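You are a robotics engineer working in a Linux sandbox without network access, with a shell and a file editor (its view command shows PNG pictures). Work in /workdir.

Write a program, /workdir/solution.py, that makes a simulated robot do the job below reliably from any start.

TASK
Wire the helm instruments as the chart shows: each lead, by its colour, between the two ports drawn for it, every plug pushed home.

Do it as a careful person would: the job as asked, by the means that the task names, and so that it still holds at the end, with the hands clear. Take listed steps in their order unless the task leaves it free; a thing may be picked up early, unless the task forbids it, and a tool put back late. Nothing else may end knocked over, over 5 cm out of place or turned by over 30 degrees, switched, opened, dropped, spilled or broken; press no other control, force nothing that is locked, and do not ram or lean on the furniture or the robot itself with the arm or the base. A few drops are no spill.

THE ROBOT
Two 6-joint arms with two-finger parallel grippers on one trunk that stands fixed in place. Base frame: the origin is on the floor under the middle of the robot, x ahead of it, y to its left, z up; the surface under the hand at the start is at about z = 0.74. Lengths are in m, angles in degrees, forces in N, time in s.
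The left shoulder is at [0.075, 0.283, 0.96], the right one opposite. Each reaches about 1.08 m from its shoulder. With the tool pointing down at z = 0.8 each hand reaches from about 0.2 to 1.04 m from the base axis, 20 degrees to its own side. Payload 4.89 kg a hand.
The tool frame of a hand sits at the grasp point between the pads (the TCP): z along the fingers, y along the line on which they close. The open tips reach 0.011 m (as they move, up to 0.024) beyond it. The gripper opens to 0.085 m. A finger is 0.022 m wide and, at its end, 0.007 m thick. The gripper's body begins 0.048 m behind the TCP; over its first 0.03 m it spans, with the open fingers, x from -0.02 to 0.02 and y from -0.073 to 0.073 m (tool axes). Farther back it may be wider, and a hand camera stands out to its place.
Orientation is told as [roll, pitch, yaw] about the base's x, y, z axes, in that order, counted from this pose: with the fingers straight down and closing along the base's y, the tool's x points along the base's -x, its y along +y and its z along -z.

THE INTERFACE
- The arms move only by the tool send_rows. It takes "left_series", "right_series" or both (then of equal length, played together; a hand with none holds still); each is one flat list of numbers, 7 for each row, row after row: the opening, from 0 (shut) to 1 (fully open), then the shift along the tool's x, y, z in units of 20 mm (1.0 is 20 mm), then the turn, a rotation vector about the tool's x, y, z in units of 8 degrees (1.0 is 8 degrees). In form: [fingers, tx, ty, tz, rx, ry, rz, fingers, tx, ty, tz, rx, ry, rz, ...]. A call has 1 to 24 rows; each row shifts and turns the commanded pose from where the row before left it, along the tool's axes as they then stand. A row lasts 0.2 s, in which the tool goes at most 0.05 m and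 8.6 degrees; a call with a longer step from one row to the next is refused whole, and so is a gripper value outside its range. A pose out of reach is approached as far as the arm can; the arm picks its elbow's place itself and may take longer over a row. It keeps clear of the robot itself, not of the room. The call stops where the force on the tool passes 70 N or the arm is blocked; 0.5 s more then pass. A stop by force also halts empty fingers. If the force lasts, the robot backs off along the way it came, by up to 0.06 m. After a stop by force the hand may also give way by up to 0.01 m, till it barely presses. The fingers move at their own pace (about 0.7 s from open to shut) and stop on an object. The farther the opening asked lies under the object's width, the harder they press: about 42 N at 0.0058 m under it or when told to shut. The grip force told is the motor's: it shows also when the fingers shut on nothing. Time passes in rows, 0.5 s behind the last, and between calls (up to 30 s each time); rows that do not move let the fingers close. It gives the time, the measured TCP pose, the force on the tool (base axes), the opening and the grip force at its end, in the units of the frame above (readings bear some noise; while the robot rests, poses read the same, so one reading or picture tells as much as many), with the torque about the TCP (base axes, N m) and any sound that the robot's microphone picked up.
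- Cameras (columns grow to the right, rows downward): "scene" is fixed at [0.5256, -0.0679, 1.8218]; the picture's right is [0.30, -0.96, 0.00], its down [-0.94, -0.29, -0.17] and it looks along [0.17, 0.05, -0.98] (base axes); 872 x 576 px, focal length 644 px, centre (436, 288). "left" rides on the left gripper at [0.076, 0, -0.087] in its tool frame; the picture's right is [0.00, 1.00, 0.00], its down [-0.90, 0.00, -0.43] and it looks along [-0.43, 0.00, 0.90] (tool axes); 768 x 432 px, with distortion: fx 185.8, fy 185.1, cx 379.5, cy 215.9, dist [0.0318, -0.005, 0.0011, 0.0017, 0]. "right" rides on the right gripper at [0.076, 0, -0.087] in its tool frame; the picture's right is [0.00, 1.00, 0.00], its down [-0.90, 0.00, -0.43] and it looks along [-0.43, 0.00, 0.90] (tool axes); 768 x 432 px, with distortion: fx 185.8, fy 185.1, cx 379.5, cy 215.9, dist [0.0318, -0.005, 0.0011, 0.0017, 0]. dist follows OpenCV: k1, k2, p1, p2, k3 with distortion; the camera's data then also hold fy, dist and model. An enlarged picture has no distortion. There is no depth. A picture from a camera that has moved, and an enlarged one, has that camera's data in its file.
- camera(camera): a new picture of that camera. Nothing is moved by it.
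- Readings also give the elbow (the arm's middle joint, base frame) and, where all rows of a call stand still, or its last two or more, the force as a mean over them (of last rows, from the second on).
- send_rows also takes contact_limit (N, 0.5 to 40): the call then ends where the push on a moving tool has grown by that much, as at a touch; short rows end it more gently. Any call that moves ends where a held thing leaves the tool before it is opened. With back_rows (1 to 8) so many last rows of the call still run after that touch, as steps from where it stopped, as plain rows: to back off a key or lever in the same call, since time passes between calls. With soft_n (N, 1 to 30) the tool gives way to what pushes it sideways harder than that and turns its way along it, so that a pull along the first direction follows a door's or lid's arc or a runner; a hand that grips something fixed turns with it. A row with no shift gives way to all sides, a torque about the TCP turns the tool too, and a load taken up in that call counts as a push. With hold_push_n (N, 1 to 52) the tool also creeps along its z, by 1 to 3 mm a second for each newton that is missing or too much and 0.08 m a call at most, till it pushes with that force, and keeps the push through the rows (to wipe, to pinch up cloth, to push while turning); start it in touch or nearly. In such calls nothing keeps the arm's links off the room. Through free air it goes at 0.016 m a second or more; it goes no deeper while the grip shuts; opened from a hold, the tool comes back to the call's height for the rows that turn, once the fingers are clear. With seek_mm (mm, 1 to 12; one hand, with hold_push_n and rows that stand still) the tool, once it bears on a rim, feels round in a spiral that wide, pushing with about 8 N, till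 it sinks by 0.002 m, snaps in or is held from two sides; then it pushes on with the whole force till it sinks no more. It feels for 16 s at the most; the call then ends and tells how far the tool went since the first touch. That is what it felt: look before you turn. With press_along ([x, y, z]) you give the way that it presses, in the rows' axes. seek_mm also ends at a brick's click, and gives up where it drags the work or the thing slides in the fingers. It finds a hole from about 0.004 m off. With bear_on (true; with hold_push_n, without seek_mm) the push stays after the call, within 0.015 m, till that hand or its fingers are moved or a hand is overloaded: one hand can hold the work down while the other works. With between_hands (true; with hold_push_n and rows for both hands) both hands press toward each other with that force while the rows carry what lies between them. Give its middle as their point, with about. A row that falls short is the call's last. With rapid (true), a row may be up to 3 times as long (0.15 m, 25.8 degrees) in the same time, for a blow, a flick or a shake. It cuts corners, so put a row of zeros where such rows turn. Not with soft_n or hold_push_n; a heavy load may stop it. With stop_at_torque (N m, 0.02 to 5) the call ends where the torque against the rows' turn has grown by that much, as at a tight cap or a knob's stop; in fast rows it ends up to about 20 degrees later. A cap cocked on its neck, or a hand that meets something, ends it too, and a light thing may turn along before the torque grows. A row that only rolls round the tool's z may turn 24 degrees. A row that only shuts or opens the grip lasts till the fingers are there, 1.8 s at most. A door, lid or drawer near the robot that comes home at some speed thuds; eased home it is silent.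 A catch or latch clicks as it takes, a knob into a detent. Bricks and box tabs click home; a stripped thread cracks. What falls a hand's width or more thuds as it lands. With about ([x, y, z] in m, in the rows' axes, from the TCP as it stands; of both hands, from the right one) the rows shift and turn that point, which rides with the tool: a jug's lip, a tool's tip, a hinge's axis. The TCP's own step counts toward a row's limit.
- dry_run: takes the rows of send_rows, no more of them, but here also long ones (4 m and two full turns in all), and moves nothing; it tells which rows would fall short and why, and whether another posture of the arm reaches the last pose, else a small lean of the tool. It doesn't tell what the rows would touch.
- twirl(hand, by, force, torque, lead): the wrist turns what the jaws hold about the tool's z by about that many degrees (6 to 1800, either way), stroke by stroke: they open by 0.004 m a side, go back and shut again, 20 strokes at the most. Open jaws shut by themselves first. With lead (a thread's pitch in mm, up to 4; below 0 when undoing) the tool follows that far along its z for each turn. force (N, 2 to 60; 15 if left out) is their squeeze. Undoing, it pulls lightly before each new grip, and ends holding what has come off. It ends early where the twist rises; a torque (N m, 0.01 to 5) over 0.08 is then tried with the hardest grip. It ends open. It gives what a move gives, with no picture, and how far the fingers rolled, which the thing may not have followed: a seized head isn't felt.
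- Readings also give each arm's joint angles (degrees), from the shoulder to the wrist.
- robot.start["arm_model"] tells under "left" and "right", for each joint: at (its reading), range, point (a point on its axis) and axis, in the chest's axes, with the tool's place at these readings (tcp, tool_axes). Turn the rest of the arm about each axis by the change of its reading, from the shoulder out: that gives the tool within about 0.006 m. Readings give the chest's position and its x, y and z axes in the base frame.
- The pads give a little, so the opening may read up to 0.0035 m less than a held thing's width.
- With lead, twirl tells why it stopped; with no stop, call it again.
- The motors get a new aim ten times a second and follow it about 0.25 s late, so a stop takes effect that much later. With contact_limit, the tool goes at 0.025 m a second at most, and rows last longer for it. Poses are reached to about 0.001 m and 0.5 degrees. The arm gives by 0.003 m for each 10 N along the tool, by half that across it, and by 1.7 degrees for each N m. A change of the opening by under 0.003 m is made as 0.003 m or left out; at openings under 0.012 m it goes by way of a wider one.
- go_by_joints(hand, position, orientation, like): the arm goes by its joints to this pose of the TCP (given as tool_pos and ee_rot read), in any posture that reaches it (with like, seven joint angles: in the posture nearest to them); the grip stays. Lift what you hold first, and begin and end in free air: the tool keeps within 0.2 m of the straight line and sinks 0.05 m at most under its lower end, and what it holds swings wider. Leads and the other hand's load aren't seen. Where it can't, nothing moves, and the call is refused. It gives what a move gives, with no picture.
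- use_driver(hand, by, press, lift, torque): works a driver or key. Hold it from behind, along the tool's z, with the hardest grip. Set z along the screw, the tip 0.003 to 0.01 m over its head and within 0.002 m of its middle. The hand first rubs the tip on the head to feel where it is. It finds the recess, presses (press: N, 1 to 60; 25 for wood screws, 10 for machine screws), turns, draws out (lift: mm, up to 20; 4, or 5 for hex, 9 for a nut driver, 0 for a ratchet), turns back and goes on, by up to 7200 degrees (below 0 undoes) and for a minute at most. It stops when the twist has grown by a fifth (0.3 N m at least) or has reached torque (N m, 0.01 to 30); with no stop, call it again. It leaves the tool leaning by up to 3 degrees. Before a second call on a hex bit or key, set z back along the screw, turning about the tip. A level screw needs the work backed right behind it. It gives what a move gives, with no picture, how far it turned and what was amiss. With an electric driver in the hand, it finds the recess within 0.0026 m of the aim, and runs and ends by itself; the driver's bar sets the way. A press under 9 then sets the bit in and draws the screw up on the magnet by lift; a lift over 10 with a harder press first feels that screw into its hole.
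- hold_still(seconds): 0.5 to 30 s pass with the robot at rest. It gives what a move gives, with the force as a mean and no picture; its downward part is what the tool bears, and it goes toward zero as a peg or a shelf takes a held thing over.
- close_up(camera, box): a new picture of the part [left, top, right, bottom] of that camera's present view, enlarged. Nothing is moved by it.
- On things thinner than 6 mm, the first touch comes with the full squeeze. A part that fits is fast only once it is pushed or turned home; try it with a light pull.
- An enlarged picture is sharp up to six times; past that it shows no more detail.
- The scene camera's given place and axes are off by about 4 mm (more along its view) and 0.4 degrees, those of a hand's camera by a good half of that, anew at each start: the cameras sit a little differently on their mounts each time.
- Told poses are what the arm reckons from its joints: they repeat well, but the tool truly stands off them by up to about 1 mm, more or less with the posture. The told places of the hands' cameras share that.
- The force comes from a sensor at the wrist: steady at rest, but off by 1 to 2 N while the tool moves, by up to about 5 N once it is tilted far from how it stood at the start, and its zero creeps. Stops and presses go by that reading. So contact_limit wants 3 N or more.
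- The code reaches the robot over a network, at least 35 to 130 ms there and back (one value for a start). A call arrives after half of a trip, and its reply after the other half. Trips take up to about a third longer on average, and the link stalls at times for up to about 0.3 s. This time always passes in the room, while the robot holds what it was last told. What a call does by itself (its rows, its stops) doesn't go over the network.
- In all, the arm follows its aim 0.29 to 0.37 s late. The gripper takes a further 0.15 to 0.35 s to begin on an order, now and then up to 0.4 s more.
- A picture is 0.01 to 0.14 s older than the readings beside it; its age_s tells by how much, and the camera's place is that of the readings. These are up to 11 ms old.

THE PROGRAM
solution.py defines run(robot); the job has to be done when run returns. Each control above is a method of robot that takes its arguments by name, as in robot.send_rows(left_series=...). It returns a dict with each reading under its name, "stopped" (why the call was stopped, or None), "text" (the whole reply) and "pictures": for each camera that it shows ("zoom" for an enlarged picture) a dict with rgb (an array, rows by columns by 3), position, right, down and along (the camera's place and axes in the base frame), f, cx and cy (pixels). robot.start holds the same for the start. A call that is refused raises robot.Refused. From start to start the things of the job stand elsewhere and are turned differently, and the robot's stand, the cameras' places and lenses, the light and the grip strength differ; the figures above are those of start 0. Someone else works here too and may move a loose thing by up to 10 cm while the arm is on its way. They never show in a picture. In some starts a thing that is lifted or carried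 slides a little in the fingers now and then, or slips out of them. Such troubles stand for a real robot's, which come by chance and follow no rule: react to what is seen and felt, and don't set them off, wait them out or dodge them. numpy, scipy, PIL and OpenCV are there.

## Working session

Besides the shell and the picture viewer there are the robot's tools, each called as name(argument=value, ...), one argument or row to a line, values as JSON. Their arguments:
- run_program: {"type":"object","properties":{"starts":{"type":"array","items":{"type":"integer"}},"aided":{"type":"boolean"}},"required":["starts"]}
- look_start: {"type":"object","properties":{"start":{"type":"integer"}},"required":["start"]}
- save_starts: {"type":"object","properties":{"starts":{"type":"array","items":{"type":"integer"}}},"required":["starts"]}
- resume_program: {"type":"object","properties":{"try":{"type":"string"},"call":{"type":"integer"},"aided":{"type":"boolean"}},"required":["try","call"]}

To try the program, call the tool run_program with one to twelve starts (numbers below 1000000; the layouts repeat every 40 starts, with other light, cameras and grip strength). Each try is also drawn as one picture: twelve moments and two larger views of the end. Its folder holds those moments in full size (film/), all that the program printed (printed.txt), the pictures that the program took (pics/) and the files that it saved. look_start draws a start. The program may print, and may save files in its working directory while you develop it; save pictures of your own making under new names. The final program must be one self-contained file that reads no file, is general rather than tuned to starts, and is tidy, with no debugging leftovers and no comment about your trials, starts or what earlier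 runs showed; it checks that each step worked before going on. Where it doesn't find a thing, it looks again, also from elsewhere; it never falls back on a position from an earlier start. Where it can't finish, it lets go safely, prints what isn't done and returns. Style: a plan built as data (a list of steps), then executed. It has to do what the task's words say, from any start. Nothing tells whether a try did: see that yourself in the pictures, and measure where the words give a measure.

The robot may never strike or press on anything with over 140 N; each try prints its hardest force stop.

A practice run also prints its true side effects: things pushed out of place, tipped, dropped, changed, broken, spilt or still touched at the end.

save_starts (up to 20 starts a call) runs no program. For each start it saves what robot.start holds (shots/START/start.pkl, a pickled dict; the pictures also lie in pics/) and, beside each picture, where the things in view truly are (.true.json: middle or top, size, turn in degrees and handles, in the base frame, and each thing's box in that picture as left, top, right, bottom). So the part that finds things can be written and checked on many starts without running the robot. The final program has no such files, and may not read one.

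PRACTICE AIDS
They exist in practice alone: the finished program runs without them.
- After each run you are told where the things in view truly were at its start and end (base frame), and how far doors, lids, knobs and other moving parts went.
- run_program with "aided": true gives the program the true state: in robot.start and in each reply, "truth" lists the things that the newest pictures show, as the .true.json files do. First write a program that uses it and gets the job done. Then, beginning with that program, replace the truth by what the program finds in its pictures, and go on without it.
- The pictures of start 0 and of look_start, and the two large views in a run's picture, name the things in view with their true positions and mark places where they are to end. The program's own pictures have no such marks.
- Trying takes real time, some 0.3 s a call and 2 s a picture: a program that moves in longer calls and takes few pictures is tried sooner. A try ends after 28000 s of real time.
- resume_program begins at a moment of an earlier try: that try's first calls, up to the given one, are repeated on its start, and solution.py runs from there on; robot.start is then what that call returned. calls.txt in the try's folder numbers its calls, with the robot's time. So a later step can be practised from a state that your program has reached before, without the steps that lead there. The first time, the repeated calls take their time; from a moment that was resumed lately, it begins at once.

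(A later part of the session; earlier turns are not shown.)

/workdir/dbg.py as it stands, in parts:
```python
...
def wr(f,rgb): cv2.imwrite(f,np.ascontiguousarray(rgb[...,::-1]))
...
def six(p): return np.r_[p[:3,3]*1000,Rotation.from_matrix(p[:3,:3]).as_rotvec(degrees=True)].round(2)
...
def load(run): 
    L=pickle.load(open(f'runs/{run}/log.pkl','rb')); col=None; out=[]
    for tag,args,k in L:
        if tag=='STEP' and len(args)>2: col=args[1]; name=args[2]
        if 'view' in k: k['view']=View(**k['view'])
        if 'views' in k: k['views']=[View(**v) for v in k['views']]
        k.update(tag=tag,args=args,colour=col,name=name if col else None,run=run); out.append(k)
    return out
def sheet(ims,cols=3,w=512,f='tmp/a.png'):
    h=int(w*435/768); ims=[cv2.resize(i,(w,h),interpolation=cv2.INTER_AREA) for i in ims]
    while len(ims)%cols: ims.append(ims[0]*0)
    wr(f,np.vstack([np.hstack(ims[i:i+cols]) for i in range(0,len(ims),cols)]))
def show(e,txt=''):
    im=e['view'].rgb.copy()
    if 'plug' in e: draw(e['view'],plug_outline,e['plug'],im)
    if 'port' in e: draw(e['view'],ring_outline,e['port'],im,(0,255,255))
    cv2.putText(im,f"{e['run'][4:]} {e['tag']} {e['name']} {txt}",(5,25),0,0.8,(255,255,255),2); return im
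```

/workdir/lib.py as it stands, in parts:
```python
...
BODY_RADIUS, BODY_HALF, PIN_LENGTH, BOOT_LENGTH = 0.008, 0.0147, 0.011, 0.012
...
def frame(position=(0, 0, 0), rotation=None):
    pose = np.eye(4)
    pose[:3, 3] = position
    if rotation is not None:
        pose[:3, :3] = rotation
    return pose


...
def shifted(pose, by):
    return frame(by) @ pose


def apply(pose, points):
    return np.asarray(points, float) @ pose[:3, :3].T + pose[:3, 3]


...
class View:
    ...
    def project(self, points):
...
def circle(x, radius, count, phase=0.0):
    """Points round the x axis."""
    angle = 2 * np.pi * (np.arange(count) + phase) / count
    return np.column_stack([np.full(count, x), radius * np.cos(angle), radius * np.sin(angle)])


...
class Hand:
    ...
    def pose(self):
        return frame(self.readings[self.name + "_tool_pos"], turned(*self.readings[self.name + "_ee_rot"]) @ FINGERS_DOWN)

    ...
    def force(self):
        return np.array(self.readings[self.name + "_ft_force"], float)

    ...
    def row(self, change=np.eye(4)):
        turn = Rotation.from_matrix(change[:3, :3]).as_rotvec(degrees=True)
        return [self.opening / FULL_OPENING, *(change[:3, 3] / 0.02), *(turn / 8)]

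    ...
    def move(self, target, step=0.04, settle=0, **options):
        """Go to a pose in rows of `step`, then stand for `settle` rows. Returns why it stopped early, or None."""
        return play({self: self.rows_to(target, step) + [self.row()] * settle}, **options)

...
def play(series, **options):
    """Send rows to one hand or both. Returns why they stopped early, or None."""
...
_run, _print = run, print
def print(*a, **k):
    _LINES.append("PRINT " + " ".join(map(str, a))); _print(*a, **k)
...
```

```bash
cd /workdir && cat src/c_fit.py src/d_find.py
```

```text
# ---------------------------------------------------------------- fitting outlines to pictures

def brightness(view):
    grey = view.rgb.astype(np.float32).mean(2)
    return grey / (np.percentile(grey, 90) + 10)


def colour_parts(rgb, colour):
    """The channels in which a lead of this colour is bright, and those in which it is dark."""
    r, g, b = np.moveaxis(rgb.astype(np.float32), -1, 0)
    return {"red": (r, np.maximum(g, b)), "green": (g, np.maximum(r, b)), "blue": (b, np.maximum(r, g)),
            "yellow": (np.minimum(r, 1.25 * g), b + np.maximum(0, 2 * r - 2.6 * g))}[colour]


def tint(rgb, colour):
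    """How purely each pixel shows a lead's colour, in light or shade: about 0 for grey, over 0.4 on the lead."""
    high, low = colour_parts(rgb, colour)
    return (high - low) / (np.maximum(high, low) + 20)


def colour_image(view, colour):
    """A lead's colour for finding edges: its tint, and its strength against the strongest nearby."""
    high, low = colour_parts(view.rgb, colour)
    strongest = ndimage.uniform_filter(ndimage.maximum_filter(high - low, 25), 25).clip(0)
    return 0.8 * tint(view.rgb, colour) + 0.5 * (high - low) / (strongest + 25)


def edge_samples(view, pose, edges, inside, spacing):
    """Points along a model's edges, and in the picture the normals that point away from `inside`."""
    points, normals = [], []
    for start, end in edges:
        a, b, middle = view.project(apply(pose, [start, end, inside]))
        count = int(np.linalg.norm(b - a) / spacing)
        if count:
            normal = np.array([b[1] - a[1], a[0] - b[0]]) / np.linalg.norm(b - a)
            share = 0.1 + 0.8 * (np.arange(count)[:, None] + 0.5) / count
            points += list(start + share * (np.subtract(end, start)))
            normals += [normal * np.sign(normal @ (a - middle))] * count
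    return np.reshape(points, (-1, 3)), np.reshape(normals, (-1, 2))


def finger_outline(mount, view, pose):
    """The open pads' edges, dark against the table, in the frame of the hand's camera; normals point inward."""
    points, normals, half = [], [], PAD_WIDTH / 2
    for side in (-1, 1):
        inner, outer = side * FULL_OPENING / 2, side * (FULL_OPENING / 2 + PAD_THICKNESS)
        edges = [[[PAD_CORNER[0], outer, PAD_CORNER[1]], [PAD_CORNER[0], inner + side * 0.001, PAD_CORNER[1]]],
                 [[half - 0.004, inner, OPEN_TIP], [0.004 - half, inner, OPEN_TIP]],
                 [[-half, inner, OPEN_TIP - 0.005], [-half, inner, OPEN_TIP - 0.03]]]
        p, n = edge_samples(view, pose, apply(inverse(mount), edges), apply(inverse(mount), [0, outer, -0.01]), 3)
        points.append(p)
        normals.append(-n)
    return np.vstack(points), np.vstack(normals)


def circle(x, radius, count, phase=0.0):
    """Points round the x axis."""
    angle = 2 * np.pi * (np.arange(count) + phase) / count
    return np.column_stack([np.full(count, x), radius * np.cos(angle), radius * np.sin(angle)])


def ring_outline(view, pose):
    """Both edges of the bright ring round a port; normals point away from the ring."""
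    points, normals = [], []
    for x, radius, sign in ((0.0, RING_RADIUS, 1), (-HOLE_PROUD, HOLE_RADIUS, -1)):
        rim = circle(x, radius, 72)
        pixels = view.project(apply(pose, rim))
        along = np.roll(pixels, -1, 0) - np.roll(pixels, 1, 0)
        normal = np.column_stack([along[:, 1], -along[:, 0]]) / np.linalg.norm(along, axis=1)[:, None]
        outward = np.sign(np.sum(normal * (pixels - pixels.mean(0)), 1))[:, None]
        points.append(rim)
        normals.append(sign * outward * normal)
    return np.vstack(points), np.vstack(normals)


PLUG_CORNERS = np.vstack([circle(x, BODY_RADIUS, 8, 0.5) for x in (-BODY_HALF, BODY_HALF)])
BOOT_CORNERS = np.vstack([circle(-BODY_HALF, 0.0068, 12), circle(-BODY_HALF - BOOT_LENGTH - 0.01, 0.0035, 12)])


def plug_outline(view, pose):
    """The silhouette of a plug's coloured body, but for the part behind its boot; normals point outward."""
    hull = cv2.convexHull(view.project(apply(pose, PLUG_CORNERS)).astype(np.float32), returnPoints=False)[:, 0]
    points, normals = edge_samples(view, pose, zip(PLUG_CORNERS[hull], PLUG_CORNERS[np.roll(hull, 1)]), np.zeros(3), 3)
    boot = cv2.convexHull(view.project(apply(pose, BOOT_CORNERS)).astype(np.float32))
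    clear = [cv2.pointPolygonTest(boot, tuple(map(float, p)), False) < 0 for p in view.project(apply(pose, points))]
    return points[clear], normals[clear]


def falls(gradient, pixels, normals):
    """How steeply the image falls along each normal; pixels has one row of places for each normal."""
    slope = sample(gradient, pixels, cv2.BORDER_CONSTANT)
    return -np.sum(slope * normals[:, None], -1)


def best_overlay(view, gradient, points, normals, search):
    """The shift across the view, of up to `search`, that lays these outline points best on the picture's edges."""
    pixel_size = apply(inverse(view.pose), points.mean(0))[2] / view.focal[0]
    span = np.arange(-int(search / pixel_size / 2), int(search / pixel_size / 2) + 1) * 2.0
    shifts, pixels = np.stack(np.meshgrid(span, span), -1).reshape(-1, 2), view.project(points)
    support = np.concatenate([np.tanh(40 * falls(gradient, pixels[:, None] + part, normals)).mean(0)
                              for part in np.array_split(shifts, len(shifts) // 4000 + 1)])
    return view.pose[:3, :2] @ shifts[support.argmax()] * pixel_size


def follow_edges(view, gradient, outline, pose, six, spread, reach):
    """Improve `six`, the model's offset from `pose`, by the edges within `reach` pixels of its outline."""
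    points, normals = outline(view, pose @ nudge(six))
    pixels, steps = view.project(apply(pose @ nudge(six), points)), np.arange(-reach, reach + 0.01, 0.25)
    slopes = falls(gradient, pixels[:, None] + steps[:, None] * normals[:, None], normals)
    best = slopes.argmax(1)
    weight = np.clip(slopes.max(1) / 0.02, 0, 1) * (best > 0) * (best < len(steps) - 1)
    found, soft = pixels + steps[best][:, None] * normals, reach / 4

    def misses(value):
        return np.sum((view.project(apply(pose @ nudge(value), points)) - found) * normals, 1)

    def residuals(scaled):
        miss = misses(six + scaled * spread)
        return np.r_[weight * soft * np.sign(miss) * np.sqrt(np.log1p((miss / soft) ** 2)), 2 * (six / spread + scaled)]

    better = six + spread * least_squares(residuals, np.zeros(6), max_nfev=25).x
    return better, float(np.mean(np.exp(-(misses(better) / 2) ** 2) * (weight > 0.4)))


def fit_outline(view, image, outline, guesses, spread, search):
    """Move a model from each guessed pose until its outline lies where the image falls along the outline's normals.

    spread: how far the six coordinates may be off (m, degrees, model axes); search: the same across the view (m).
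    Returns the best pose and the share of its outline that was found in the picture."""
    coarse, fine = (np.dstack([ndimage.gaussian_filter(image, blur, order=order) for order in ((0, 1), (1, 0))])
                    for blur in (3.0, 1.3))
    fits = []
    for pose in guesses:
        six = np.zeros(6)
        for reaches in ((10, 6), (8, 5, 4, 3)):
            points, normals = outline(view, pose @ nudge(six))
            six[:3] += pose[:3, :3].T @ best_overlay(view, coarse, apply(pose @ nudge(six), points), normals, search)
            for reach in reaches:
                six, share = follow_edges(view, fine, outline, pose, six, np.array(spread), reach)
        fits.append((pose @ nudge(six), share))
    return max(fits, key=lambda fit: fit[1])


def fit_plug(view, colour, pose, spread, search):
    """Fit a plug that may have rolled about its axis. spread: along x, y, z, then in pitch and yaw."""
    guesses = [pose @ frame(rotation=turned(roll)) for roll in (0, -11, 11, 22)]
    spread = [*spread[:3], 8, *spread[3:]]
    plug, share = fit_outline(view, colour_image(view, colour), plug_outline, guesses, spread, search)
    return unrolled(plug), share


def fit_port(view, pose, search):
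    return fit_outline(view, brightness(view), ring_outline, [pose], [0.004, 0.004, 0.004, 0.01, 0.3, 0.3], search)


# ---------------------------------------------------------------- finding the board and the plugs

RING_SAMPLES = np.vstack([circle(0.0, radius, count) for radius, count in
                          ((0.0015, 6), (0.007, 10), (0.0095, 12), (0.0138, 14))])
RING_PATTERN = np.r_[np.zeros(6), np.ones(22), np.zeros(14)] - 22 / 42
SEATED_SAMPLES = np.array([[-5, 0, 0], [-14, 0, 0], [-23, 0, 0], [-14, -15, 0], [-14, 15, 0], [0, 0, 15]]) / 1000
PORT_PLACES = np.array([[0.0, y, 0.0] for y in PORTS.values()])


def port_match(view, colour):
    """A function that tells, from 0 to 1, how much each of a two-dimensional array of places looks like a port.

    The port is empty if colour is None; else it holds a plug of that colour."""
    image = brightness(view) if colour is None else tint(view.rgb, colour)

    def match(centres):
        pixels = view.project(centres[..., None, :] + (RING_SAMPLES if colour is None else SEATED_SAMPLES))
        values = sample(image, pixels.reshape(len(centres), -1, 2)).reshape(pixels.shape[:-1])
        if colour is None:
            values = values - values.mean(-1, keepdims=True)
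            score = values @ RING_PATTERN / np.linalg.norm(RING_PATTERN) / np.sqrt(np.sum(values ** 2, -1) + 0.04)
        else:
            score = 0.7 * np.tanh(4 * (values[..., :3].min(-1) - values[..., 3:].max(-1).clip(0)))
        return np.clip(score, 0, 1) * view.holds(pixels).all(-1)

    return match


def locate_board(views, wired):
    """The board's pose from its row of ports, and how well each port shows. wired: the colour in each filled port."""
    kinds = [wired.get(port) for port in PORTS]
    matchers = {kind: [port_match(view, kind) for view in views] for kind in set(kinds)}

    def matches(kind, centres):
        return np.max([match(centres) for match in matchers[kind]], 0)

    def placed(value):
        return frame(value[:3] / 1000, turned(yaw=value[3] / 6))

    def port_scores(value):
        centres = apply(placed(value), PORT_PLACES)[None]
        by_kind = {kind: matches(kind, centres)[0] for kind in matchers}
        return np.array([by_kind[kind][index] for index, kind in enumerate(kinds)])

    step, middle = 0.003, np.array([0.8, 0.0, TABLE_HEIGHT + PORTS_OVER_TABLE])
    inner, rim_x, rim_y = int(0.25 / step), int(0.18 / step), int(0.36 / step)
    xs, ys = np.arange(-inner - rim_x, inner + rim_x + 1), np.arange(-inner - rim_y, inner + rim_y + 1)
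    grid = middle + step * np.stack(np.broadcast_arrays(xs[:, None], ys, 0), -1)
    maps = {kind: ndimage.maximum_filter(np.vstack([matches(kind, part) for part in np.array_split(grid, 12)]), 2) ** 2
            for kind in matchers}
    best, start = -1.0, None
    for yaw in np.arange(-30, 30.1, 0.5):
        offsets = np.rint(PORT_PLACES @ turned(yaw=yaw).T / step).astype(int)[:, :2] + [rim_x, rim_y]
        total = sum(maps[kind][i:i + 2 * inner + 1, j:j + 2 * inner + 1] for kind, (i, j) in zip(kinds, offsets))
        if total.max() > best:
            i, j = np.unravel_index(total.argmax(), total.shape)
            best, start = total.max(), np.r_[1000 * (middle + step * np.array([i - inner, j - inner, 0])), 6 * yaw]
    simplex = start + np.vstack([np.zeros(4), 2 * np.eye(4)])
    fit = minimize(lambda value: -np.sum(port_scores(value) ** 2), start, method="Nelder-Mead",
                   options={"initial_simplex": simplex, "xatol": 0.1, "fatol": 1e-3})
    return placed(fit.x), port_scores(fit.x)


@dataclass
class Map:
    """A picture laid flat on a level plane in front of the instruments, with its colours balanced on the mat."""
    board: np.ndarray
    places: np.ndarray
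    rgb: np.ndarray
    seen: np.ndarray
    STEP = 0.0015

    @classmethod
    def of(cls, view, board, level):
        xs, ys = np.arange(-0.42, 0.0, cls.STEP), np.arange(-0.52, 0.52, cls.STEP)
        places = np.stack(np.broadcast_arrays(xs[:, None], ys, level), -1)
        pixels = view.project(apply(board, places))
        rgb, seen = sample(view.rgb, pixels).astype(np.float32), view.holds(pixels)
        mat = rgb[seen & (places[..., 0] > -MAT_DEPTH) & (np.abs(places[..., 1]) < MAT_HALF)]
        if len(mat) > 2000:
            white = np.median(mat[mat.sum(1) >= np.median(mat.sum(1))], 0) + 1
            rgb *= np.clip(white.mean() / white, 0.75, 1.33)
        return cls(board, places, rgb * seen[..., None], seen)

    def values(self, image, places):
        """The image's values at a two-dimensional array of places (board x, y)."""
        return sample(image, (places - self.places[0, 0, :2])[..., ::-1] / self.STEP, cv2.BORDER_CONSTANT)


def find_plugs(view, board, colour):
    """The plugs of a colour that lie in this picture, as (score, pose), the most convincing first."""
    level = MAT_LEVEL + BODY_RADIUS
    flat = Map.of(view, board, level)
    shade = tint(flat.rgb, colour)
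    light = flat.rgb.max(2)
    core = ndimage.gaussian_filter(cv2.erode(shade, cv2.getStructuringElement(cv2.MORPH_ELLIPSE, (7, 7))), 2.5)
    peaks = np.argwhere((core == ndimage.maximum_filter(core, 15)) & (core > 0.2))
    peaks = sorted(peaks, key=lambda peak: -core[tuple(peak)])[:30]
    angles = np.radians(np.arange(0, 360, 6))
    offsets = np.stack(np.meshgrid(*[np.arange(-0.009, 0.0091, 0.0015)] * 2), -1).reshape(-1, 2)
    along = np.repeat(np.column_stack([np.cos(angles), np.sin(angles)]), len(offsets), 0)
    across, offsets = along[:, ::-1] * [-1, 1], np.tile(offsets, (len(angles), 1))
    found = []
    for peak in peaks:
        middles = flat.places[tuple(peak)][:2] + offsets

        def at(image, xs, ys):
            x, y = np.array([(x, y) for x in xs for y in ys]).T / 1000
            return flat.values(image, middles[:, None] + x[:, None] * along[:, None] + y[:, None] * across[:, None])

        inside = at(shade, (-12, -6, 0, 6, 12), (-4.5, 0, 4.5))
        body = (inside.mean(1) + np.sort(inside, 1)[:, :4].mean(1)) / 2
        beside = np.maximum(at(shade, (-10, 0, 10), (-15,)).mean(1), at(shade, (-10, 0, 10), (15,)).mean(1))
        ends = np.maximum(at(shade, (-24, -21), (0,)).min(1), at(shade, (22, 26), (0,)).min(1))
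        cord = at(shade, (-32,), (-2, 0, 2)).max(1) - at(shade, (32,), (-2, 0, 2)).max(1)
        boot = 1 - at(light, (-24, -21), (0,)).min(1) / (at(light, (-6, 6), (0,)).mean(1) + 10)
        score = body - 0.5 * beside.clip(0) - 0.5 * ends.clip(0) + 0.3 * cord + 0.3 * boot.clip(0)
        k = int(np.argmax(np.where(body > 0.25, score, -1)))
        yaw = np.degrees(np.arctan2(along[k, 1], along[k, 0]))
        off_mat = middles[k, 0] < -MAT_DEPTH or abs(middles[k, 1]) > MAT_HALF
        if body[k] > 0.25:
            found.append((float(score[k]) - 0.12 * off_mat, board @ frame([*middles[k], level], turned(yaw=yaw))))
    plugs = []
    for score, pose in sorted(found, key=lambda item: -item[0]):
        if score > 0.42 and all(distance(pose, other) > 0.02 for _, other in plugs):
            plugs.append((score, pose))
    return plugs


def bare_spot(view, board, wish, room, span=(-MAT_HALF, MAT_HALF)):
    """A place on the mat (board frame) near `wish` and within a span of y, with up to `room` free of cords round it."""
    flat = Map.of(view, board, MAT_LEVEL)
    x, y = flat.places[..., 0], flat.places[..., 1]
    smooth = ndimage.gaussian_filter(flat.rgb, (1, 1, 0))
    light = smooth.max(2)
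    on_mat = (x > -MAT_DEPTH) & (np.abs(y) < MAT_HALF) & flat.seen
    usual = np.median(light[on_mat]) if on_mat.any() else np.inf
    bare = on_mat & (light - smooth.min(2) < 0.28 * (light + 10)) & (light > 0.4 * usual)
    worth = np.minimum(ndimage.distance_transform_edt(bare) * Map.STEP, room) - 0.04 * np.hypot(x - wish[0], y - wish[1])
    worth[(y < min(span)) | (y > max(span)) | (x > -0.09)] = -1
    return flat.places[np.unravel_index(worth.argmax(), worth.shape)]
```

```bash
cd /workdir && grep -n "STEP\|PRINT" runs/009_start3/trace.txt; awk '/STEP connect yellow PLOTTER GPS 0/,/STEP connect yellow AERIAL/' runs/009_start3/trace.txt | cut -c1-260
```

```text
1:STEP calibrate 0
6:STEP connect green PLOTTER DATA 0
53:STEP connect green RADIO DATA 0
101:STEP connect blue PLOTTER DEPTH 0
156:STEP connect blue SOUNDER DEPTH 0
207:STEP connect yellow PLOTTER GPS 0
259:PRINT connect yellow PLOTTER GPS: the yellow plug does not go into PLOTTER GPS
269:STEP connect yellow PLOTTER GPS 1
318:STEP connect yellow AERIAL GPS 0
370:STEP connect red PLOTTER POWER 0
419:STEP connect red SUPPLY 12 V 0
467:STEP check yellow AERIAL GPS 0
471:STEP check blue SOUNDER DEPTH 0
475:STEP check green PLOTTER DATA 0
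479:STEP check blue PLOTTER DEPTH 0
483:STEP check red PLOTTER POWER 0
487:STEP check yellow PLOTTER GPS 0
491:STEP check green RADIO DATA 0
495:STEP check red SUPPLY 12 V 0
499:STEP rest 0
502:PRINT All leads are wired.
STEP connect yellow PLOTTER GPS 0
    t306.9 l n7  [0.5552, 0.2535, 0.9453] [0.1, -19.7, 0.1] F[-0.5, -0.6, 0.5] g0.0851 0.1  
    t306.9 r n7  [0.5552, -0.1447, 0.945] [-0.1, -20.0, -0.2] F[-0.2, 0.7, 0.0] g0.0851 0.0  
board [794.1, 53.2, 797.4, 0.0, 0.0, 0.0] [0.932, 0.966, 0.985, 0.634, 0.968, 0.752, 0.468, 0.644, 0.966, 0.457, 0.885]
plugs yellow [(0.92, [612.0, 369.0], 90), (0.46, [781.0, -366.0], -126), (1.14, [615.0, 379.0], 90), (0.86, [613.0, -201.0], -90)]
    t311.6 r n8  [0.3797, -0.3603, 1.0501] [0.1, -0.1, 0.0] F[-0.5, -0.1, 1.4] g0.0851 0.1  
    t314.8 l n13  [0.6155, 0.3685, 0.9448] [-0.5, -19.9, 90.3] F[-1.2, -0.9, 0.2] g0.0272 0.1  
    t320.3 l n26 {'contact_limit': 8} [0.6162, 0.3695, 0.8307] [0.1, -20.1, 90.0] F[-1.1, -0.3, 0.3] g0.0272 0.1  
    t321.3 l n26 {'contact_limit': 8} [0.6159, 0.3695, 0.8254] [0.1, -20.1, 90.0] F[-1.0, -0.6, 0.5] g0.0272 0.0  
hover 1 [-10.1, 0.8, 1.0, 0.0, 0.9, -0.2] [614.6, 368.9, 761.4, -0.7, 0.7, 89.8] 0.972
    t322.9 l n2  [0.6143, 0.3589, 0.8023] [0.2, -19.7, 89.5] F[-1.3, -0.3, 0.4] g0.0272 0.1  
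    t327.2 l n18 {'contact_limit': 4} [0.6147, 0.3587, 0.7782] [0.1, -20.1, 89.5] F[-1.4, -0.5, 0.8] g0.0272 0.0 stopped in row 18 (left hand): the force on the tool changed by as much as was asked; the commanded pose now lies on the row's line, as far along a
    t328.0 l n1  [0.6138, 0.3593, 0.7792] [0.1, -20.1, 89.5] F[-1.3, -0.3, 0.2] g0.0272 0.0  
touch -1.2
    t329.3 l n1  [0.6137, 0.3593, 0.7793] [0.1, -20.1, 90.0] F[-1.6, -0.3, 0.4] g0.0156 41.7  
    t333.1 l n16 {'contact_limit': 12} [0.6139, 0.3588, 0.8539] [0.1, -20.1, 90.0] F[-1.3, -0.6, -0.2] g0.0156 41.3  
    t338.6 l n55 {'contact_limit': 12} [0.647, 0.245, 0.8542] [0.2, -20.2, 50.0] F[-1.2, 0.1, 0.0] g0.0156 41.7  
    t344.1 l n55 {'contact_limit': 12} [0.6803, 0.1325, 0.8559] [0.3, -20.2, 10.0] F[-1.0, -0.2, -0.2] g0.0156 41.3  
    t346.1 l n55 {'contact_limit': 12} [0.6881, 0.1041, 0.8565] [0.1, -20.3, -0.1] F[-0.5, -0.3, 0.1] g0.0156 42.4  
    t349.6 r n10  [0.634, -0.1564, 0.9465] [0.0, -0.1, 0.0] F[-0.9, -0.3, 0.8] g0.0 31.3  
board [794.7, 52.8, 797.4, 0.0, 0.0, 0.2] [0.927, 0.947, 0.971, 0.639, 0.963, 0.943, 0.625, 0.566, 0.98, 0.0, 0.934]
steady [-154.5, -208.0, -21.2, 0.0, 180.0, 0.0]
    t352.1 r n2  [0.6403, -0.1553, 0.8754] [0.0, 0.0, 0.0] F[-0.5, 0.9, 1.7] g0.0 31.1  
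    t356.1 r n17 {'contact_limit': 8} [0.6406, -0.1557, 0.791] [0.0, 0.0, 0.5] F[0.0, 0.4, 0.8] g0.0 30.7  
    t358.8 r n13 {'contact_limit': 4} [0.6401, -0.1557, 0.7755] [0.0, 0.0, 0.5] F[-0.2, 0.3, 1.2] g0.0 31.2 stopped in row 11 (right hand): the force on the tool changed by as much as was asked; the commanded pose now lies on the row's line, as far along as  
    t360.7 r n6 {'hold_push_n': 35.0, 'bear_on': True} [0.6401, -0.1557, 0.7754] [-0.1, 0.0, 0.5] F[-9.7, -3.2, 35.6] g0.0 31.7  
    t364.8 l n13 {'contact_limit': 12} [0.7254, 0.1032, 0.816] [0.1, -20.4, 0.0] F[-0.4, -0.7, 0.5] g0.0156 41.8  
sight [-0.4, 2.1, 0.4, -0.0, 0.0, -0.0] 0.878
    t366.0 l n2 {'contact_limit': 12} [0.7246, 0.1053, 0.8161] [-0.2, -19.7, 0.6] F[-0.6, -0.5, 0.2] g0.0156 42.1  
sight [-0.1, -0.1, -0.2, -0.0, 0.0, -0.0] 0.937
hold [-1.0, 0.1, -0.1, 0.2, 0.7, 0.2] 0.661
    t368.9 l n8 {'contact_limit': 12} [0.7545, 0.1054, 0.8168] [0.2, -20.4, -0.1] F[-1.0, -0.3, -0.1] g0.0156 42.0  
aimed [-30.5, 0.0, 0.1, 0.4, 0.3, -0.1] [-1.0, -0.3, -0.1]
    t371.1 l n14 {'contact_limit': 11} [0.758, 0.1052, 0.8173] [0.3, -20.2, 0.0] F[-2.4, 0.6, 1.3] g0.0156 41.6 stopped in row 8 (left hand): the force on the tool changed by as much as was asked; the commanded pose now lies on the row's line, as far along as 
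entered -1.3 [-27.0, -0.1, 0.6, 0.5, 0.5, 0.1] [-1.4, 0.9, 1.4]
    t372.6 l n4  [0.7458, 0.1051, 0.816] [0.1, -20.7, 0.0] F[-0.3, 0.0, 0.5] g0.0156 41.3  
    t374.4 l n6 {'contact_limit': 12} [0.7253, 0.1059, 0.8173] [-0.4, -20.7, 0.2] F[-0.9, -0.5, 0.3] g0.0156 41.8  
sight [0.3, -0.1, 0.2, 0.0, 0.0, -0.0] 0.931
hold [-0.9, 0.0, -0.1, 0.4, 0.8, 0.2] 0.671
    t377.3 l n8 {'contact_limit': 12} [0.7555, 0.1058, 0.8164] [-0.4, -20.7, -0.3] F[-1.0, -0.5, 0.5] g0.0156 42.1  
aimed [-29.6, 0.2, -0.5, 0.0, 0.1, -0.4] [-1.0, -0.5, 0.5]
    t379.4 l n14 {'contact_limit': 11} [0.758, 0.1056, 0.8174] [-0.2, -20.3, -0.2] F[-2.1, 0.4, 0.6] g0.0156 41.5 stopped in row 8 (left hand): the force on the tool changed by as much as was asked; the commanded pose now lies on the row's line, as far along a
entered -1.5 [-27.2, 0.1, 0.5, 0.2, 0.5, -0.2] [-1.1, 0.9, 0.1]
    t380.8 l n4  [0.7466, 0.1047, 0.816] [-0.4, -20.8, -0.2] F[-0.5, 0.0, 0.5] g0.0156 41.7  
    t382.7 l n6 {'contact_limit': 12} [0.7251, 0.1058, 0.8176] [-0.3, -20.7, 0.1] F[-0.4, -0.5, 0.3] g0.0156 41.4  
sight [0.1, 0.1, -0.3, -0.0, 0.0, -0.0] 0.932
hold [-0.8, 0.0, -0.2, 0.3, 0.5, 0.3] 0.649
    t385.6 l n8 {'contact_limit': 12} [0.7554, 0.1058, 0.8162] [-0.3, -20.7, 0.2] F[-0.7, -0.5, 0.6] g0.0156 42.1  
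aimed [-29.7, 0.3, -0.5, 0.0, -0.2, 0.2] [-0.7, -0.5, 0.6]
    t387.6 l n14 {'contact_limit': 11} [0.758, 0.1054, 0.8171] [-0.2, -20.4, 0.2] F[-1.9, 0.4, 1.6] g0.0156 42.2 stopped in row 7 (left hand): the force on the tool changed by as much as was asked; the commanded pose now lies on the row's line, as far along as
entered -1.5 [-27.2, -0.1, 0.4, 0.1, 0.1, 0.2] [-1.2, 0.9, 1.0]
    t389.1 l n4  [0.746, 0.1063, 0.8156] [-0.2, -20.4, 0.2] F[-0.3, -0.4, 0.3] g0.0156 42.1  
PRINT connect yellow PLOTTER GPS: the yellow plug does not go into PLOTTER GPS
    t390.7 r n5  [0.64, -0.1557, 0.9307] [0.0, -0.1, 0.5] F[-0.6, 0.2, 0.7] g0.0 30.5  
    t393.2 r n9  [0.3802, -0.3593, 1.0498] [0.1, 0.1, 0.1] F[0.4, 0.4, -0.1] g0.0 31.0  
    t397.1 l n12 {'contact_limit': 12} [0.6944, 0.1058, 0.8147] [-0.2, -20.3, 0.2] F[-0.6, -0.2, 0.1] g0.0156 42.2  
    t401.1 l n16 {'contact_limit': 12} [0.6829, 0.0474, 0.8578] [-0.4, -20.8, -0.3] F[-0.4, 0.1, 0.3] g0.0156 41.7  
    t406.5 l n40 {'contact_limit': 4} [0.6841, 0.0473, 0.7865] [-0.4, -20.8, -0.3] F[-0.6, -0.1, 0.6] g0.0156 41.7  
    t407.8 l n40 {'contact_limit': 4} [0.684, 0.0474, 0.7831] [-0.4, -20.7, -0.3] F[-0.7, -0.8, 1.2] g0.0156 41.5 stopped in row 4 (left hand): the force on the tool changed by as much as was asked; the commanded pose now lies on the row's line, as far along a
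    t408.7 l n1  [0.6839, 0.0476, 0.7841] [-0.4, -20.8, -0.3] F[-0.8, -0.3, 0.9] g0.0156 41.9  
    t410.0 l n1  [0.6839, 0.0476, 0.7842] [-0.4, -20.8, -0.3] F[-1.0, -0.4, 0.7] g0.0276 0.1  
    t411.7 l n5  [0.6848, 0.0472, 0.9447] [-0.3, -20.4, -0.3] F[-0.7, -0.2, 0.1] g0.0276 0.0  
STEP connect yellow PLOTTER GPS 1
    t414.1 l n9  [0.6137, 0.3521, 0.9448] [-0.3, -20.3, 0.1] F[-0.4, -0.6, 0.7] g0.0851 0.1  
    t414.1 r n9  [0.6158, -0.2474, 0.9446] [0.0, -20.1, 0.1] F[-0.7, 0.5, 0.3] g0.0851 0.0  
board [795.5, 54.6, 796.5, 0.0, 0.0, 0.1] [0.931, 0.971, 0.982, 0.594, 0.966, 0.955, 0.517, 0.618, 0.948, 0.497, 0.931]
plugs yellow [(1.06, [703.0, 39.0], -42), (0.43, [785.0, -351.0], 66), (1.08, [616.0, -194.0], -84), (0.98, [698.0, 48.0], -48)]
    t419.1 r n8  [0.3803, -0.3604, 1.0501] [0.2, -0.2, 0.3] F[-0.5, 0.2, 0.4] g0.0851 0.1  
    t421.5 l n9  [0.6958, 0.0452, 0.9436] [0.3, -19.8, -41.8] F[-0.6, -0.1, 0.4] g0.0268 0.1  
    t427.0 l n26 {'contact_limit': 8} [0.6955, 0.0458, 0.8285] [-0.2, -20.0, -42.1] F[-0.4, 0.0, 0.7] g0.0268 0.0  
    t428.1 l n26 {'contact_limit': 8} [0.6955, 0.046, 0.8233] [-0.2, -20.0, -42.1] F[-0.1, 0.3, 0.6] g0.0268 0.1  
hover 1 [-7.6, 1.8, 1.5, -0.1, 3.2, 1.8] [698.2, 44.9, 761.0, 1.1, 3.1, -40.1] 0.934
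    t429.6 l n2  [0.6904, 0.051, 0.8025] [0.2, -19.8, -40.1] F[-0.3, -0.2, 0.7] g0.0268 0.1  
    t433.9 l n19 {'contact_limit': 4} [0.6909, 0.0514, 0.778] [-0.2, -19.9, -40.0] F[-0.7, 0.2, 0.6] g0.0268 0.0 stopped in row 19 (left hand): the force on the tool changed by as much as was asked; the commanded pose now lies on the row's line, as far along a
    t434.8 l n1  [0.6905, 0.0512, 0.7792] [-0.2, -19.9, -40.0] F[-0.6, -0.1, 0.5] g0.0268 0.0  
touch -0.8
    t436.2 l n1  [0.6904, 0.0512, 0.7793] [-0.1, -20.4, -40.0] F[-0.5, 0.3, 0.4] g0.016 42.0  
    t440.1 l n16 {'contact_limit': 12} [0.6906, 0.0516, 0.8544] [-0.1, -20.4, -40.0] F[-0.4, 0.0, -0.1] g0.016 41.9  
    t443.2 l n12 {'contact_limit': 12} [0.6896, 0.105, 0.855] [0.1, -20.0, -0.1] F[-1.0, -0.7, 0.2] g0.016 42.0  
    t445.9 r n10  [0.6359, -0.1547, 0.945] [0.0, 0.1, 0.2] F[-1.1, 0.1, 0.7] g0.0 31.2  
board [794.6, 52.5, 797.3, 0.0, 0.0, 0.2] [0.929, 0.941, 0.966, 0.639, 0.965, 0.943, 0.62, 0.535, 0.976, 0.0, 0.929]
steady [-153.0, -209.5, -21.2, 0.0, -180.0, -0.0]
    t448.3 r n2  [0.6425, -0.1578, 0.8757] [0.1, 0.1, 0.2] F[-1.4, 0.2, 0.8] g0.0 31.0  
    t452.3 r n17 {'contact_limit': 8} [0.6428, -0.1574, 0.7909] [-0.1, -0.4, 0.2] F[-0.5, 0.3, 1.5] g0.0 30.8  
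    t454.9 r n13 {'contact_limit': 4} [0.6425, -0.1577, 0.7755] [-0.1, -0.4, 0.2] F[-1.3, 0.0, 2.1] g0.0 31.0 stopped in row 10 (right hand): the force on the tool changed by as much as was asked; the commanded pose now lies on the row's line, as far along as 
    t456.8 r n6 {'hold_push_n': 35.0, 'bear_on': True} [0.6427, -0.1577, 0.7754] [-0.1, -0.1, 0.2] F[-10.7, -3.4, 35.4] g0.0 32.2  
    t460.7 l n12 {'contact_limit': 12} [0.7254, 0.1028, 0.8156] [0.1, -20.0, 0.4] F[-1.1, -0.7, 0.5] g0.016 42.1  
sight [-0.0, 2.2, 0.5, 0.0, -0.0, -0.0] 0.886
    t461.9 l n2 {'contact_limit': 12} [0.7251, 0.1052, 0.8165] [0.0, -20.1, -0.2] F[-1.1, -0.3, 0.0] g0.016 41.9  
sight [0.3, -0.1, -0.1, 0.0, 0.0, -0.0] 0.933
hold [1.6, 0.1, -0.1, 0.0, 3.4, -0.0] 0.658
    t464.5 l n7 {'contact_limit': 12} [0.7513, 0.1059, 0.8162] [-0.2, -23.3, 0.5] F[-1.2, -0.1, 0.3] g0.016 41.9  
aimed [-30.7, 0.7, 0.1, -0.2, 0.1, 0.2] [-1.2, -0.1, 0.3]
    t468.1 l n15 {'contact_limit': 11} [0.7642, 0.1054, 0.8157] [-0.1, -23.0, 0.5] F[-8.7, 0.3, 1.5] g0.016 42.0  
entered 7.8 [-17.9, 0.1, -0.4, -0.1, 0.4, 0.2] [-7.5, 0.4, 1.2]
    t469.4 l n3  [0.7654, 0.1054, 0.8158] [-0.2, -22.8, 0.5] F[-12.5, -0.4, 1.9] g0.016 41.7  
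push 8.9 [-11.3, -0.3, 1.6] False
    t470.6 l n3  [0.766, 0.1056, 0.8158] [-0.1, -22.7, 0.5] F[-16.6, 0.5, 2.1] g0.016 42.4  
push 9.5 [-15.4, 0.6, 1.8] False
    t471.9 l n3  [0.768, 0.1055, 0.8157] [-0.1, -22.7, 0.5] F[-16.7, 1.7, 2.1] g0.016 41.8  
push 11.5 [-15.5, 1.8, 1.8] False
    t473.1 l n3  [0.7698, 0.1057, 0.8158] [-0.1, -22.7, 0.5] F[-16.7, 1.5, 2.2] g0.016 41.7  ['heard: snap']
push 13.3 [-15.5, 1.6, 1.9] False
    t474.4 l n3  [0.7701, 0.1053, 0.8158] [0.0, -22.6, 0.5] F[-22.9, 3.2, 3.4] g0.016 41.4  
push 13.6 [-21.7, 3.3, 3.1] True
    t475.2 l n1  [0.77, 0.1053, 0.8157] [-0.2, -22.9, 0.5] F[-9.8, 0.2, 1.1] g0.016 41.8  
    t477.3 l n1  [0.7703, 0.105, 0.8153] [-0.2, -23.0, 0.6] F[-1.4, -0.5, 0.6] g0.0276 0.0  
    t478.9 l n5  [0.7516, 0.1058, 0.8658] [-0.2, -23.0, 0.5] F[-1.0, -0.5, 0.4] g0.0276 0.0  
seating PLOTTER GPS [-16.1, -2.9, -1.1, -0.0, 0.4, 0.2] 1.4 0.232 0.921
    t480.7 l n2  [0.7512, 0.1054, 0.9454] [-0.2, -23.0, 0.6] F[-1.2, -0.2, 0.4] g0.0276 0.1  
    t482.5 r n5  [0.6428, -0.1577, 0.9309] [-0.1, -0.2, 0.3] F[-1.0, 0.8, 0.3] g0.0 31.3  
STEP connect yellow AERIAL GPS 0
```

```bash
cd /workdir && cat > tmp/v.py <<'E'
import sys; sys.path.insert(0,'.')
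from dbg import *
L=load('009_start3')
es=[e for e in L if e['name']=='PLOTTER GPS' and e['tag'] in('sight','hold','seating')]
print([e['tag'] for e in es])
sel=[es[1],es[2],es[6],es[8],es[9],es[10]]
ims=[]
for e in sel:
    ims.append(show(e))
sheet(ims,2,768)
E
python3 tmp/v.py
```

```text
['sight', 'sight', 'hold', 'sight', 'hold', 'sight', 'hold', 'sight', 'sight', 'hold', 'seating', 'seating']
```

View /workdir/tmp/a.png

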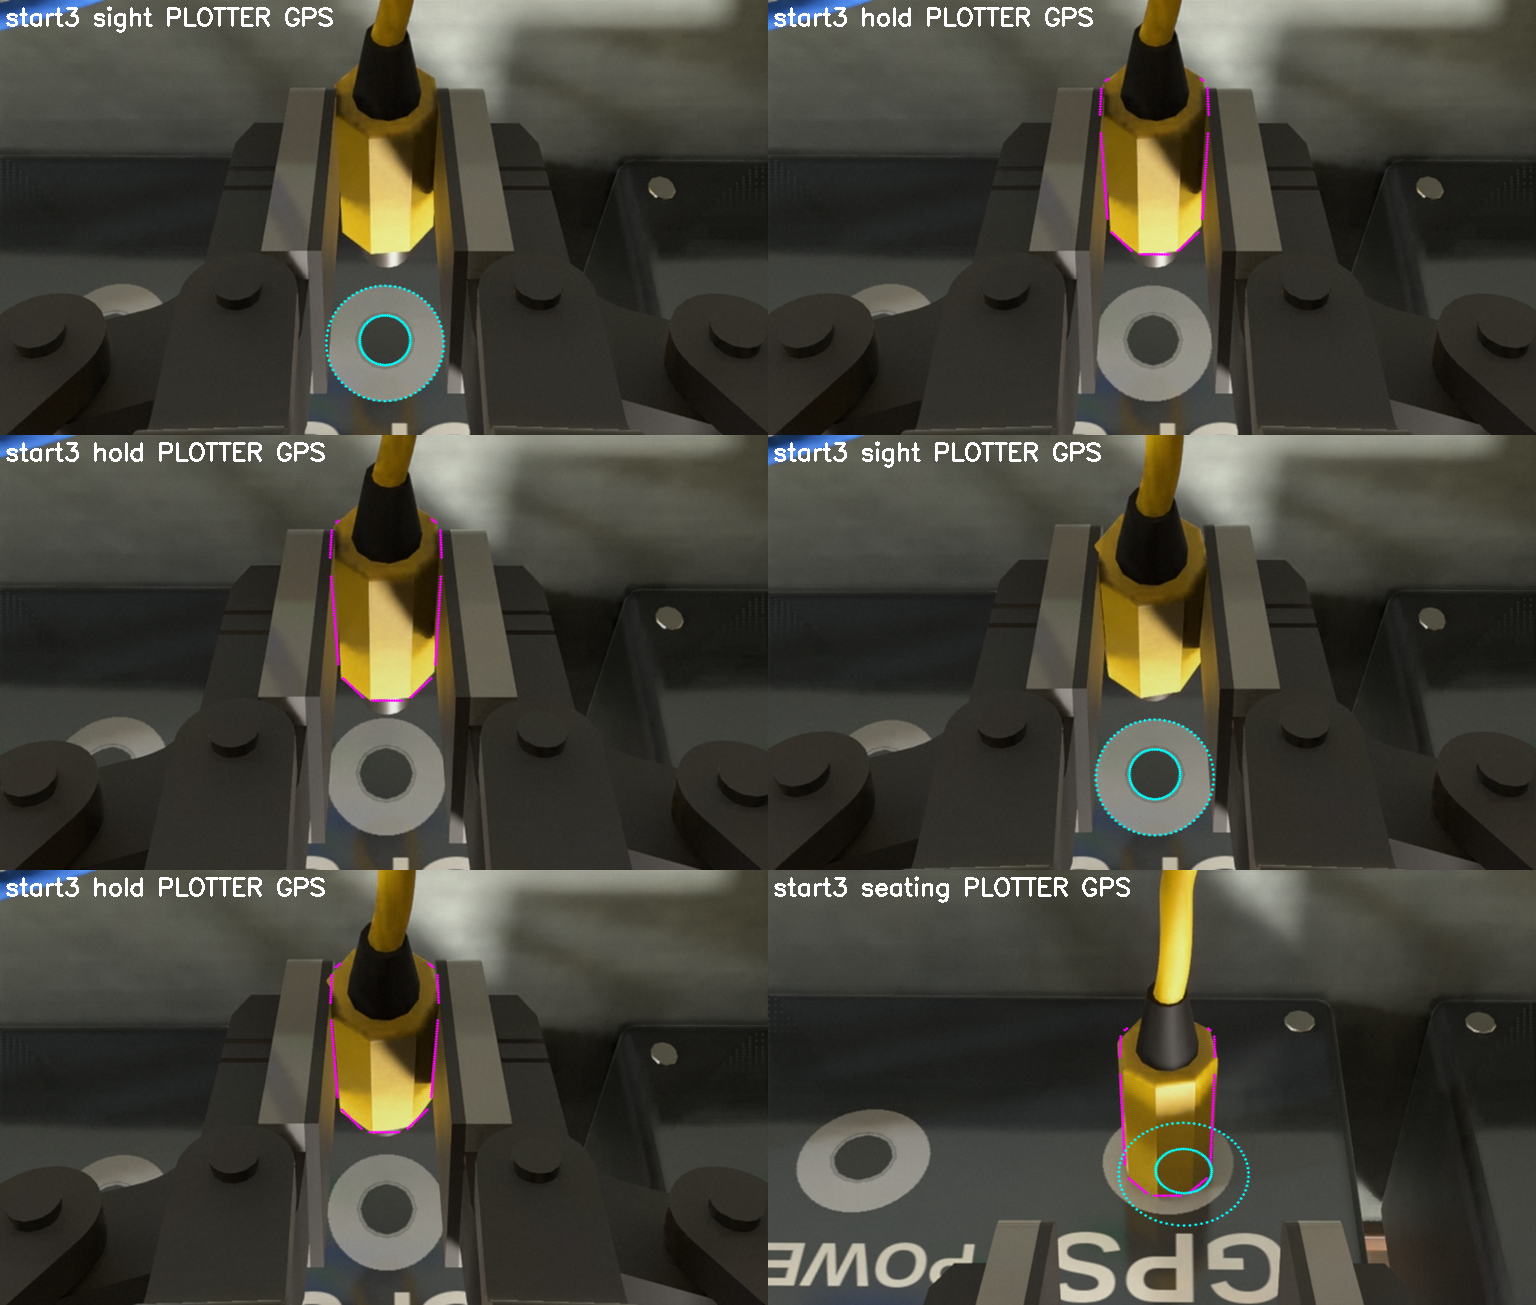

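```bash
cd /workdir && grep -n "36[4-9]\.\|37[0-3]\." runs/009_start3/calls.txt | cut -c1-200; head -5 runs/009_start3/calls.txt | cut -c1-200; ls runs | tail -30
```

```text
179:179 364.8 s send_rows
180:180 364.8 s close_up
181:181 366.0 s send_rows
182:182 366.0 s close_up
183:183 368.9 s send_rows
184:184 371.1 s send_rows
185:185 372.6 s send_rows
1 2.9 s send_rows
2 2.9 s close_up
3 3.5 s close_up
4 6.0 s send_rows
5 6.0 s camera
003_start0
004_start0
005_start0
006_start0
007_start0
007_start15
007_start2
007_start24
007_start32
007_start37
007_start7
007_start9
008_start0
008_start15
009_start1
009_start10
009_start11
009_start12
009_start13
009_start14
009_start16
009_start3
009_start4
009_start5
009_start6
009_start8
```

```bash
cd /workdir && cat > tmp/v.py <<'E'
import sys; sys.path.insert(0,'.')
from dbg import *
L=load('009_start3')
es=[e for e in L if e['tag'] in('hold',)]
ims=[]
for e in es:
    v=e['view']; im=v.rgb.copy()
    c=v.project(apply(e['plug'],[0.012,0,0]))
    s=3
    x0,y0=int(c[0])-110,int(c[1])-150
    big=cv2.resize(im[max(y0,0):y0+220,x0:x0+220],None,fx=2,fy=2,interpolation=cv2.INTER_CUBIC)
    y0=max(y0,0)
    big=cv2.copyMakeBorder(big,0,440-big.shape[0],0,0,0)
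    for r,x in ((0.0045,BODY_HALF+PIN_LENGTH),):
        for q in v.project(apply(e['plug'],circle(x,r,24))):
            cv2.circle(big,(int((q[0]-x0+.25)*2*16),int((q[1]-y0+.25)*2*16)),14,(255,0,255),-1,cv2.LINE_AA,4)
    cv2.putText(big,e['name']+' '+str(six(e['args'][0])[[0,2,4]].round(1)),(5,430),0,0.6,(255,255,255),2)
    ims.append(big)
while len(ims)%4: ims.append(ims[0]*0)
wr('tmp/a.png',np.vstack([np.hstack(ims[i:i+4]) for i in range(0,len(ims),4)]))
E
python3 tmp/v.py
```

```text
(no output)
```

View /workdir/tmp/a.png

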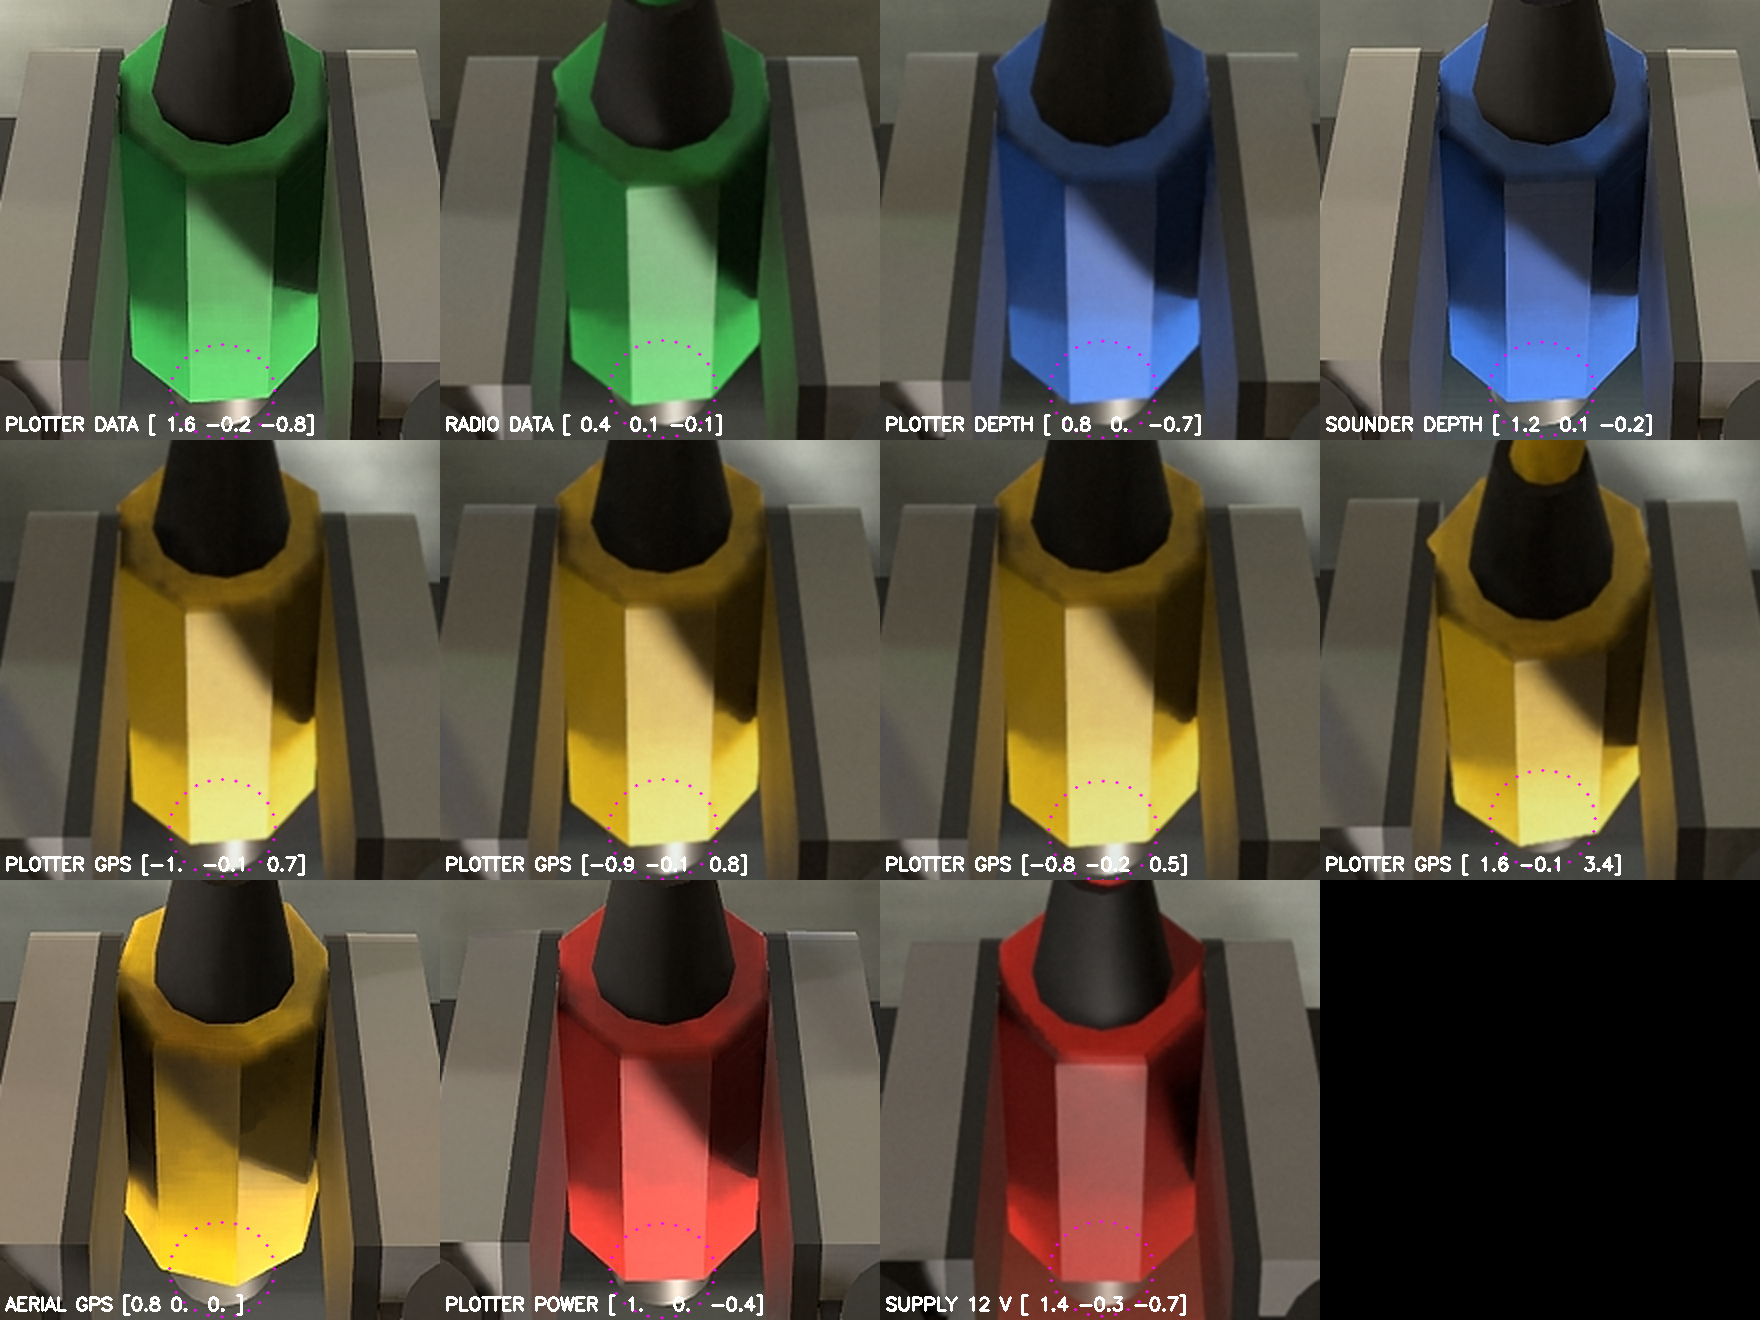

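```bash
cd /workdir && cp solution.py tmp/sol_dev_backup.py && cat lib.py > solution.py && cat >> solution.py <<'E'

def run(robot):
    R=dict(robot.start)
    class H(Hand):
        def __init__(s,robot,name,readings):
            s.robot,s.name,s.readings=robot,name,readings; s.side=1; s.opening=0.0
    h=H(robot,'left',R)
    def rep(t): _print(t,R['left_tool_pos'],R['left_ee_rot'],R['left_ft_force'],R['left_wrist_torque'],R['left_finger_gap'],R.get('stopped'),[l for l in R['text'].split('\n') if not l.startswith(('left','right','time','chest'))])
    rep('start')
    p0=h.pose
    ax=np.array([1.0,0.003,0])
    step=lambda d: play({h:[h.row(frame(h.pose[:3,:3].T@d)),h.row()]})
    for i in range(8):
        step(0.001*ax); rep(f'fwd{i}')
        if abs(h.force[0])>14: break
    h.move(shifted(p0,0.002*ax),0.004,settle=1); rep('back')
    play({h:[h.row()]*3},hold_push_n=10,seek_mm=3,press_along=[float(v) for v in h.pose[:3,:3].T@ax]); rep('seek')
    _print(R['text'])
    play({h:[h.row()]*2}); rep('rest')
    robot.close_up(camera='left',box=[300,140,460,230])
E
```

```text
(no output)
```

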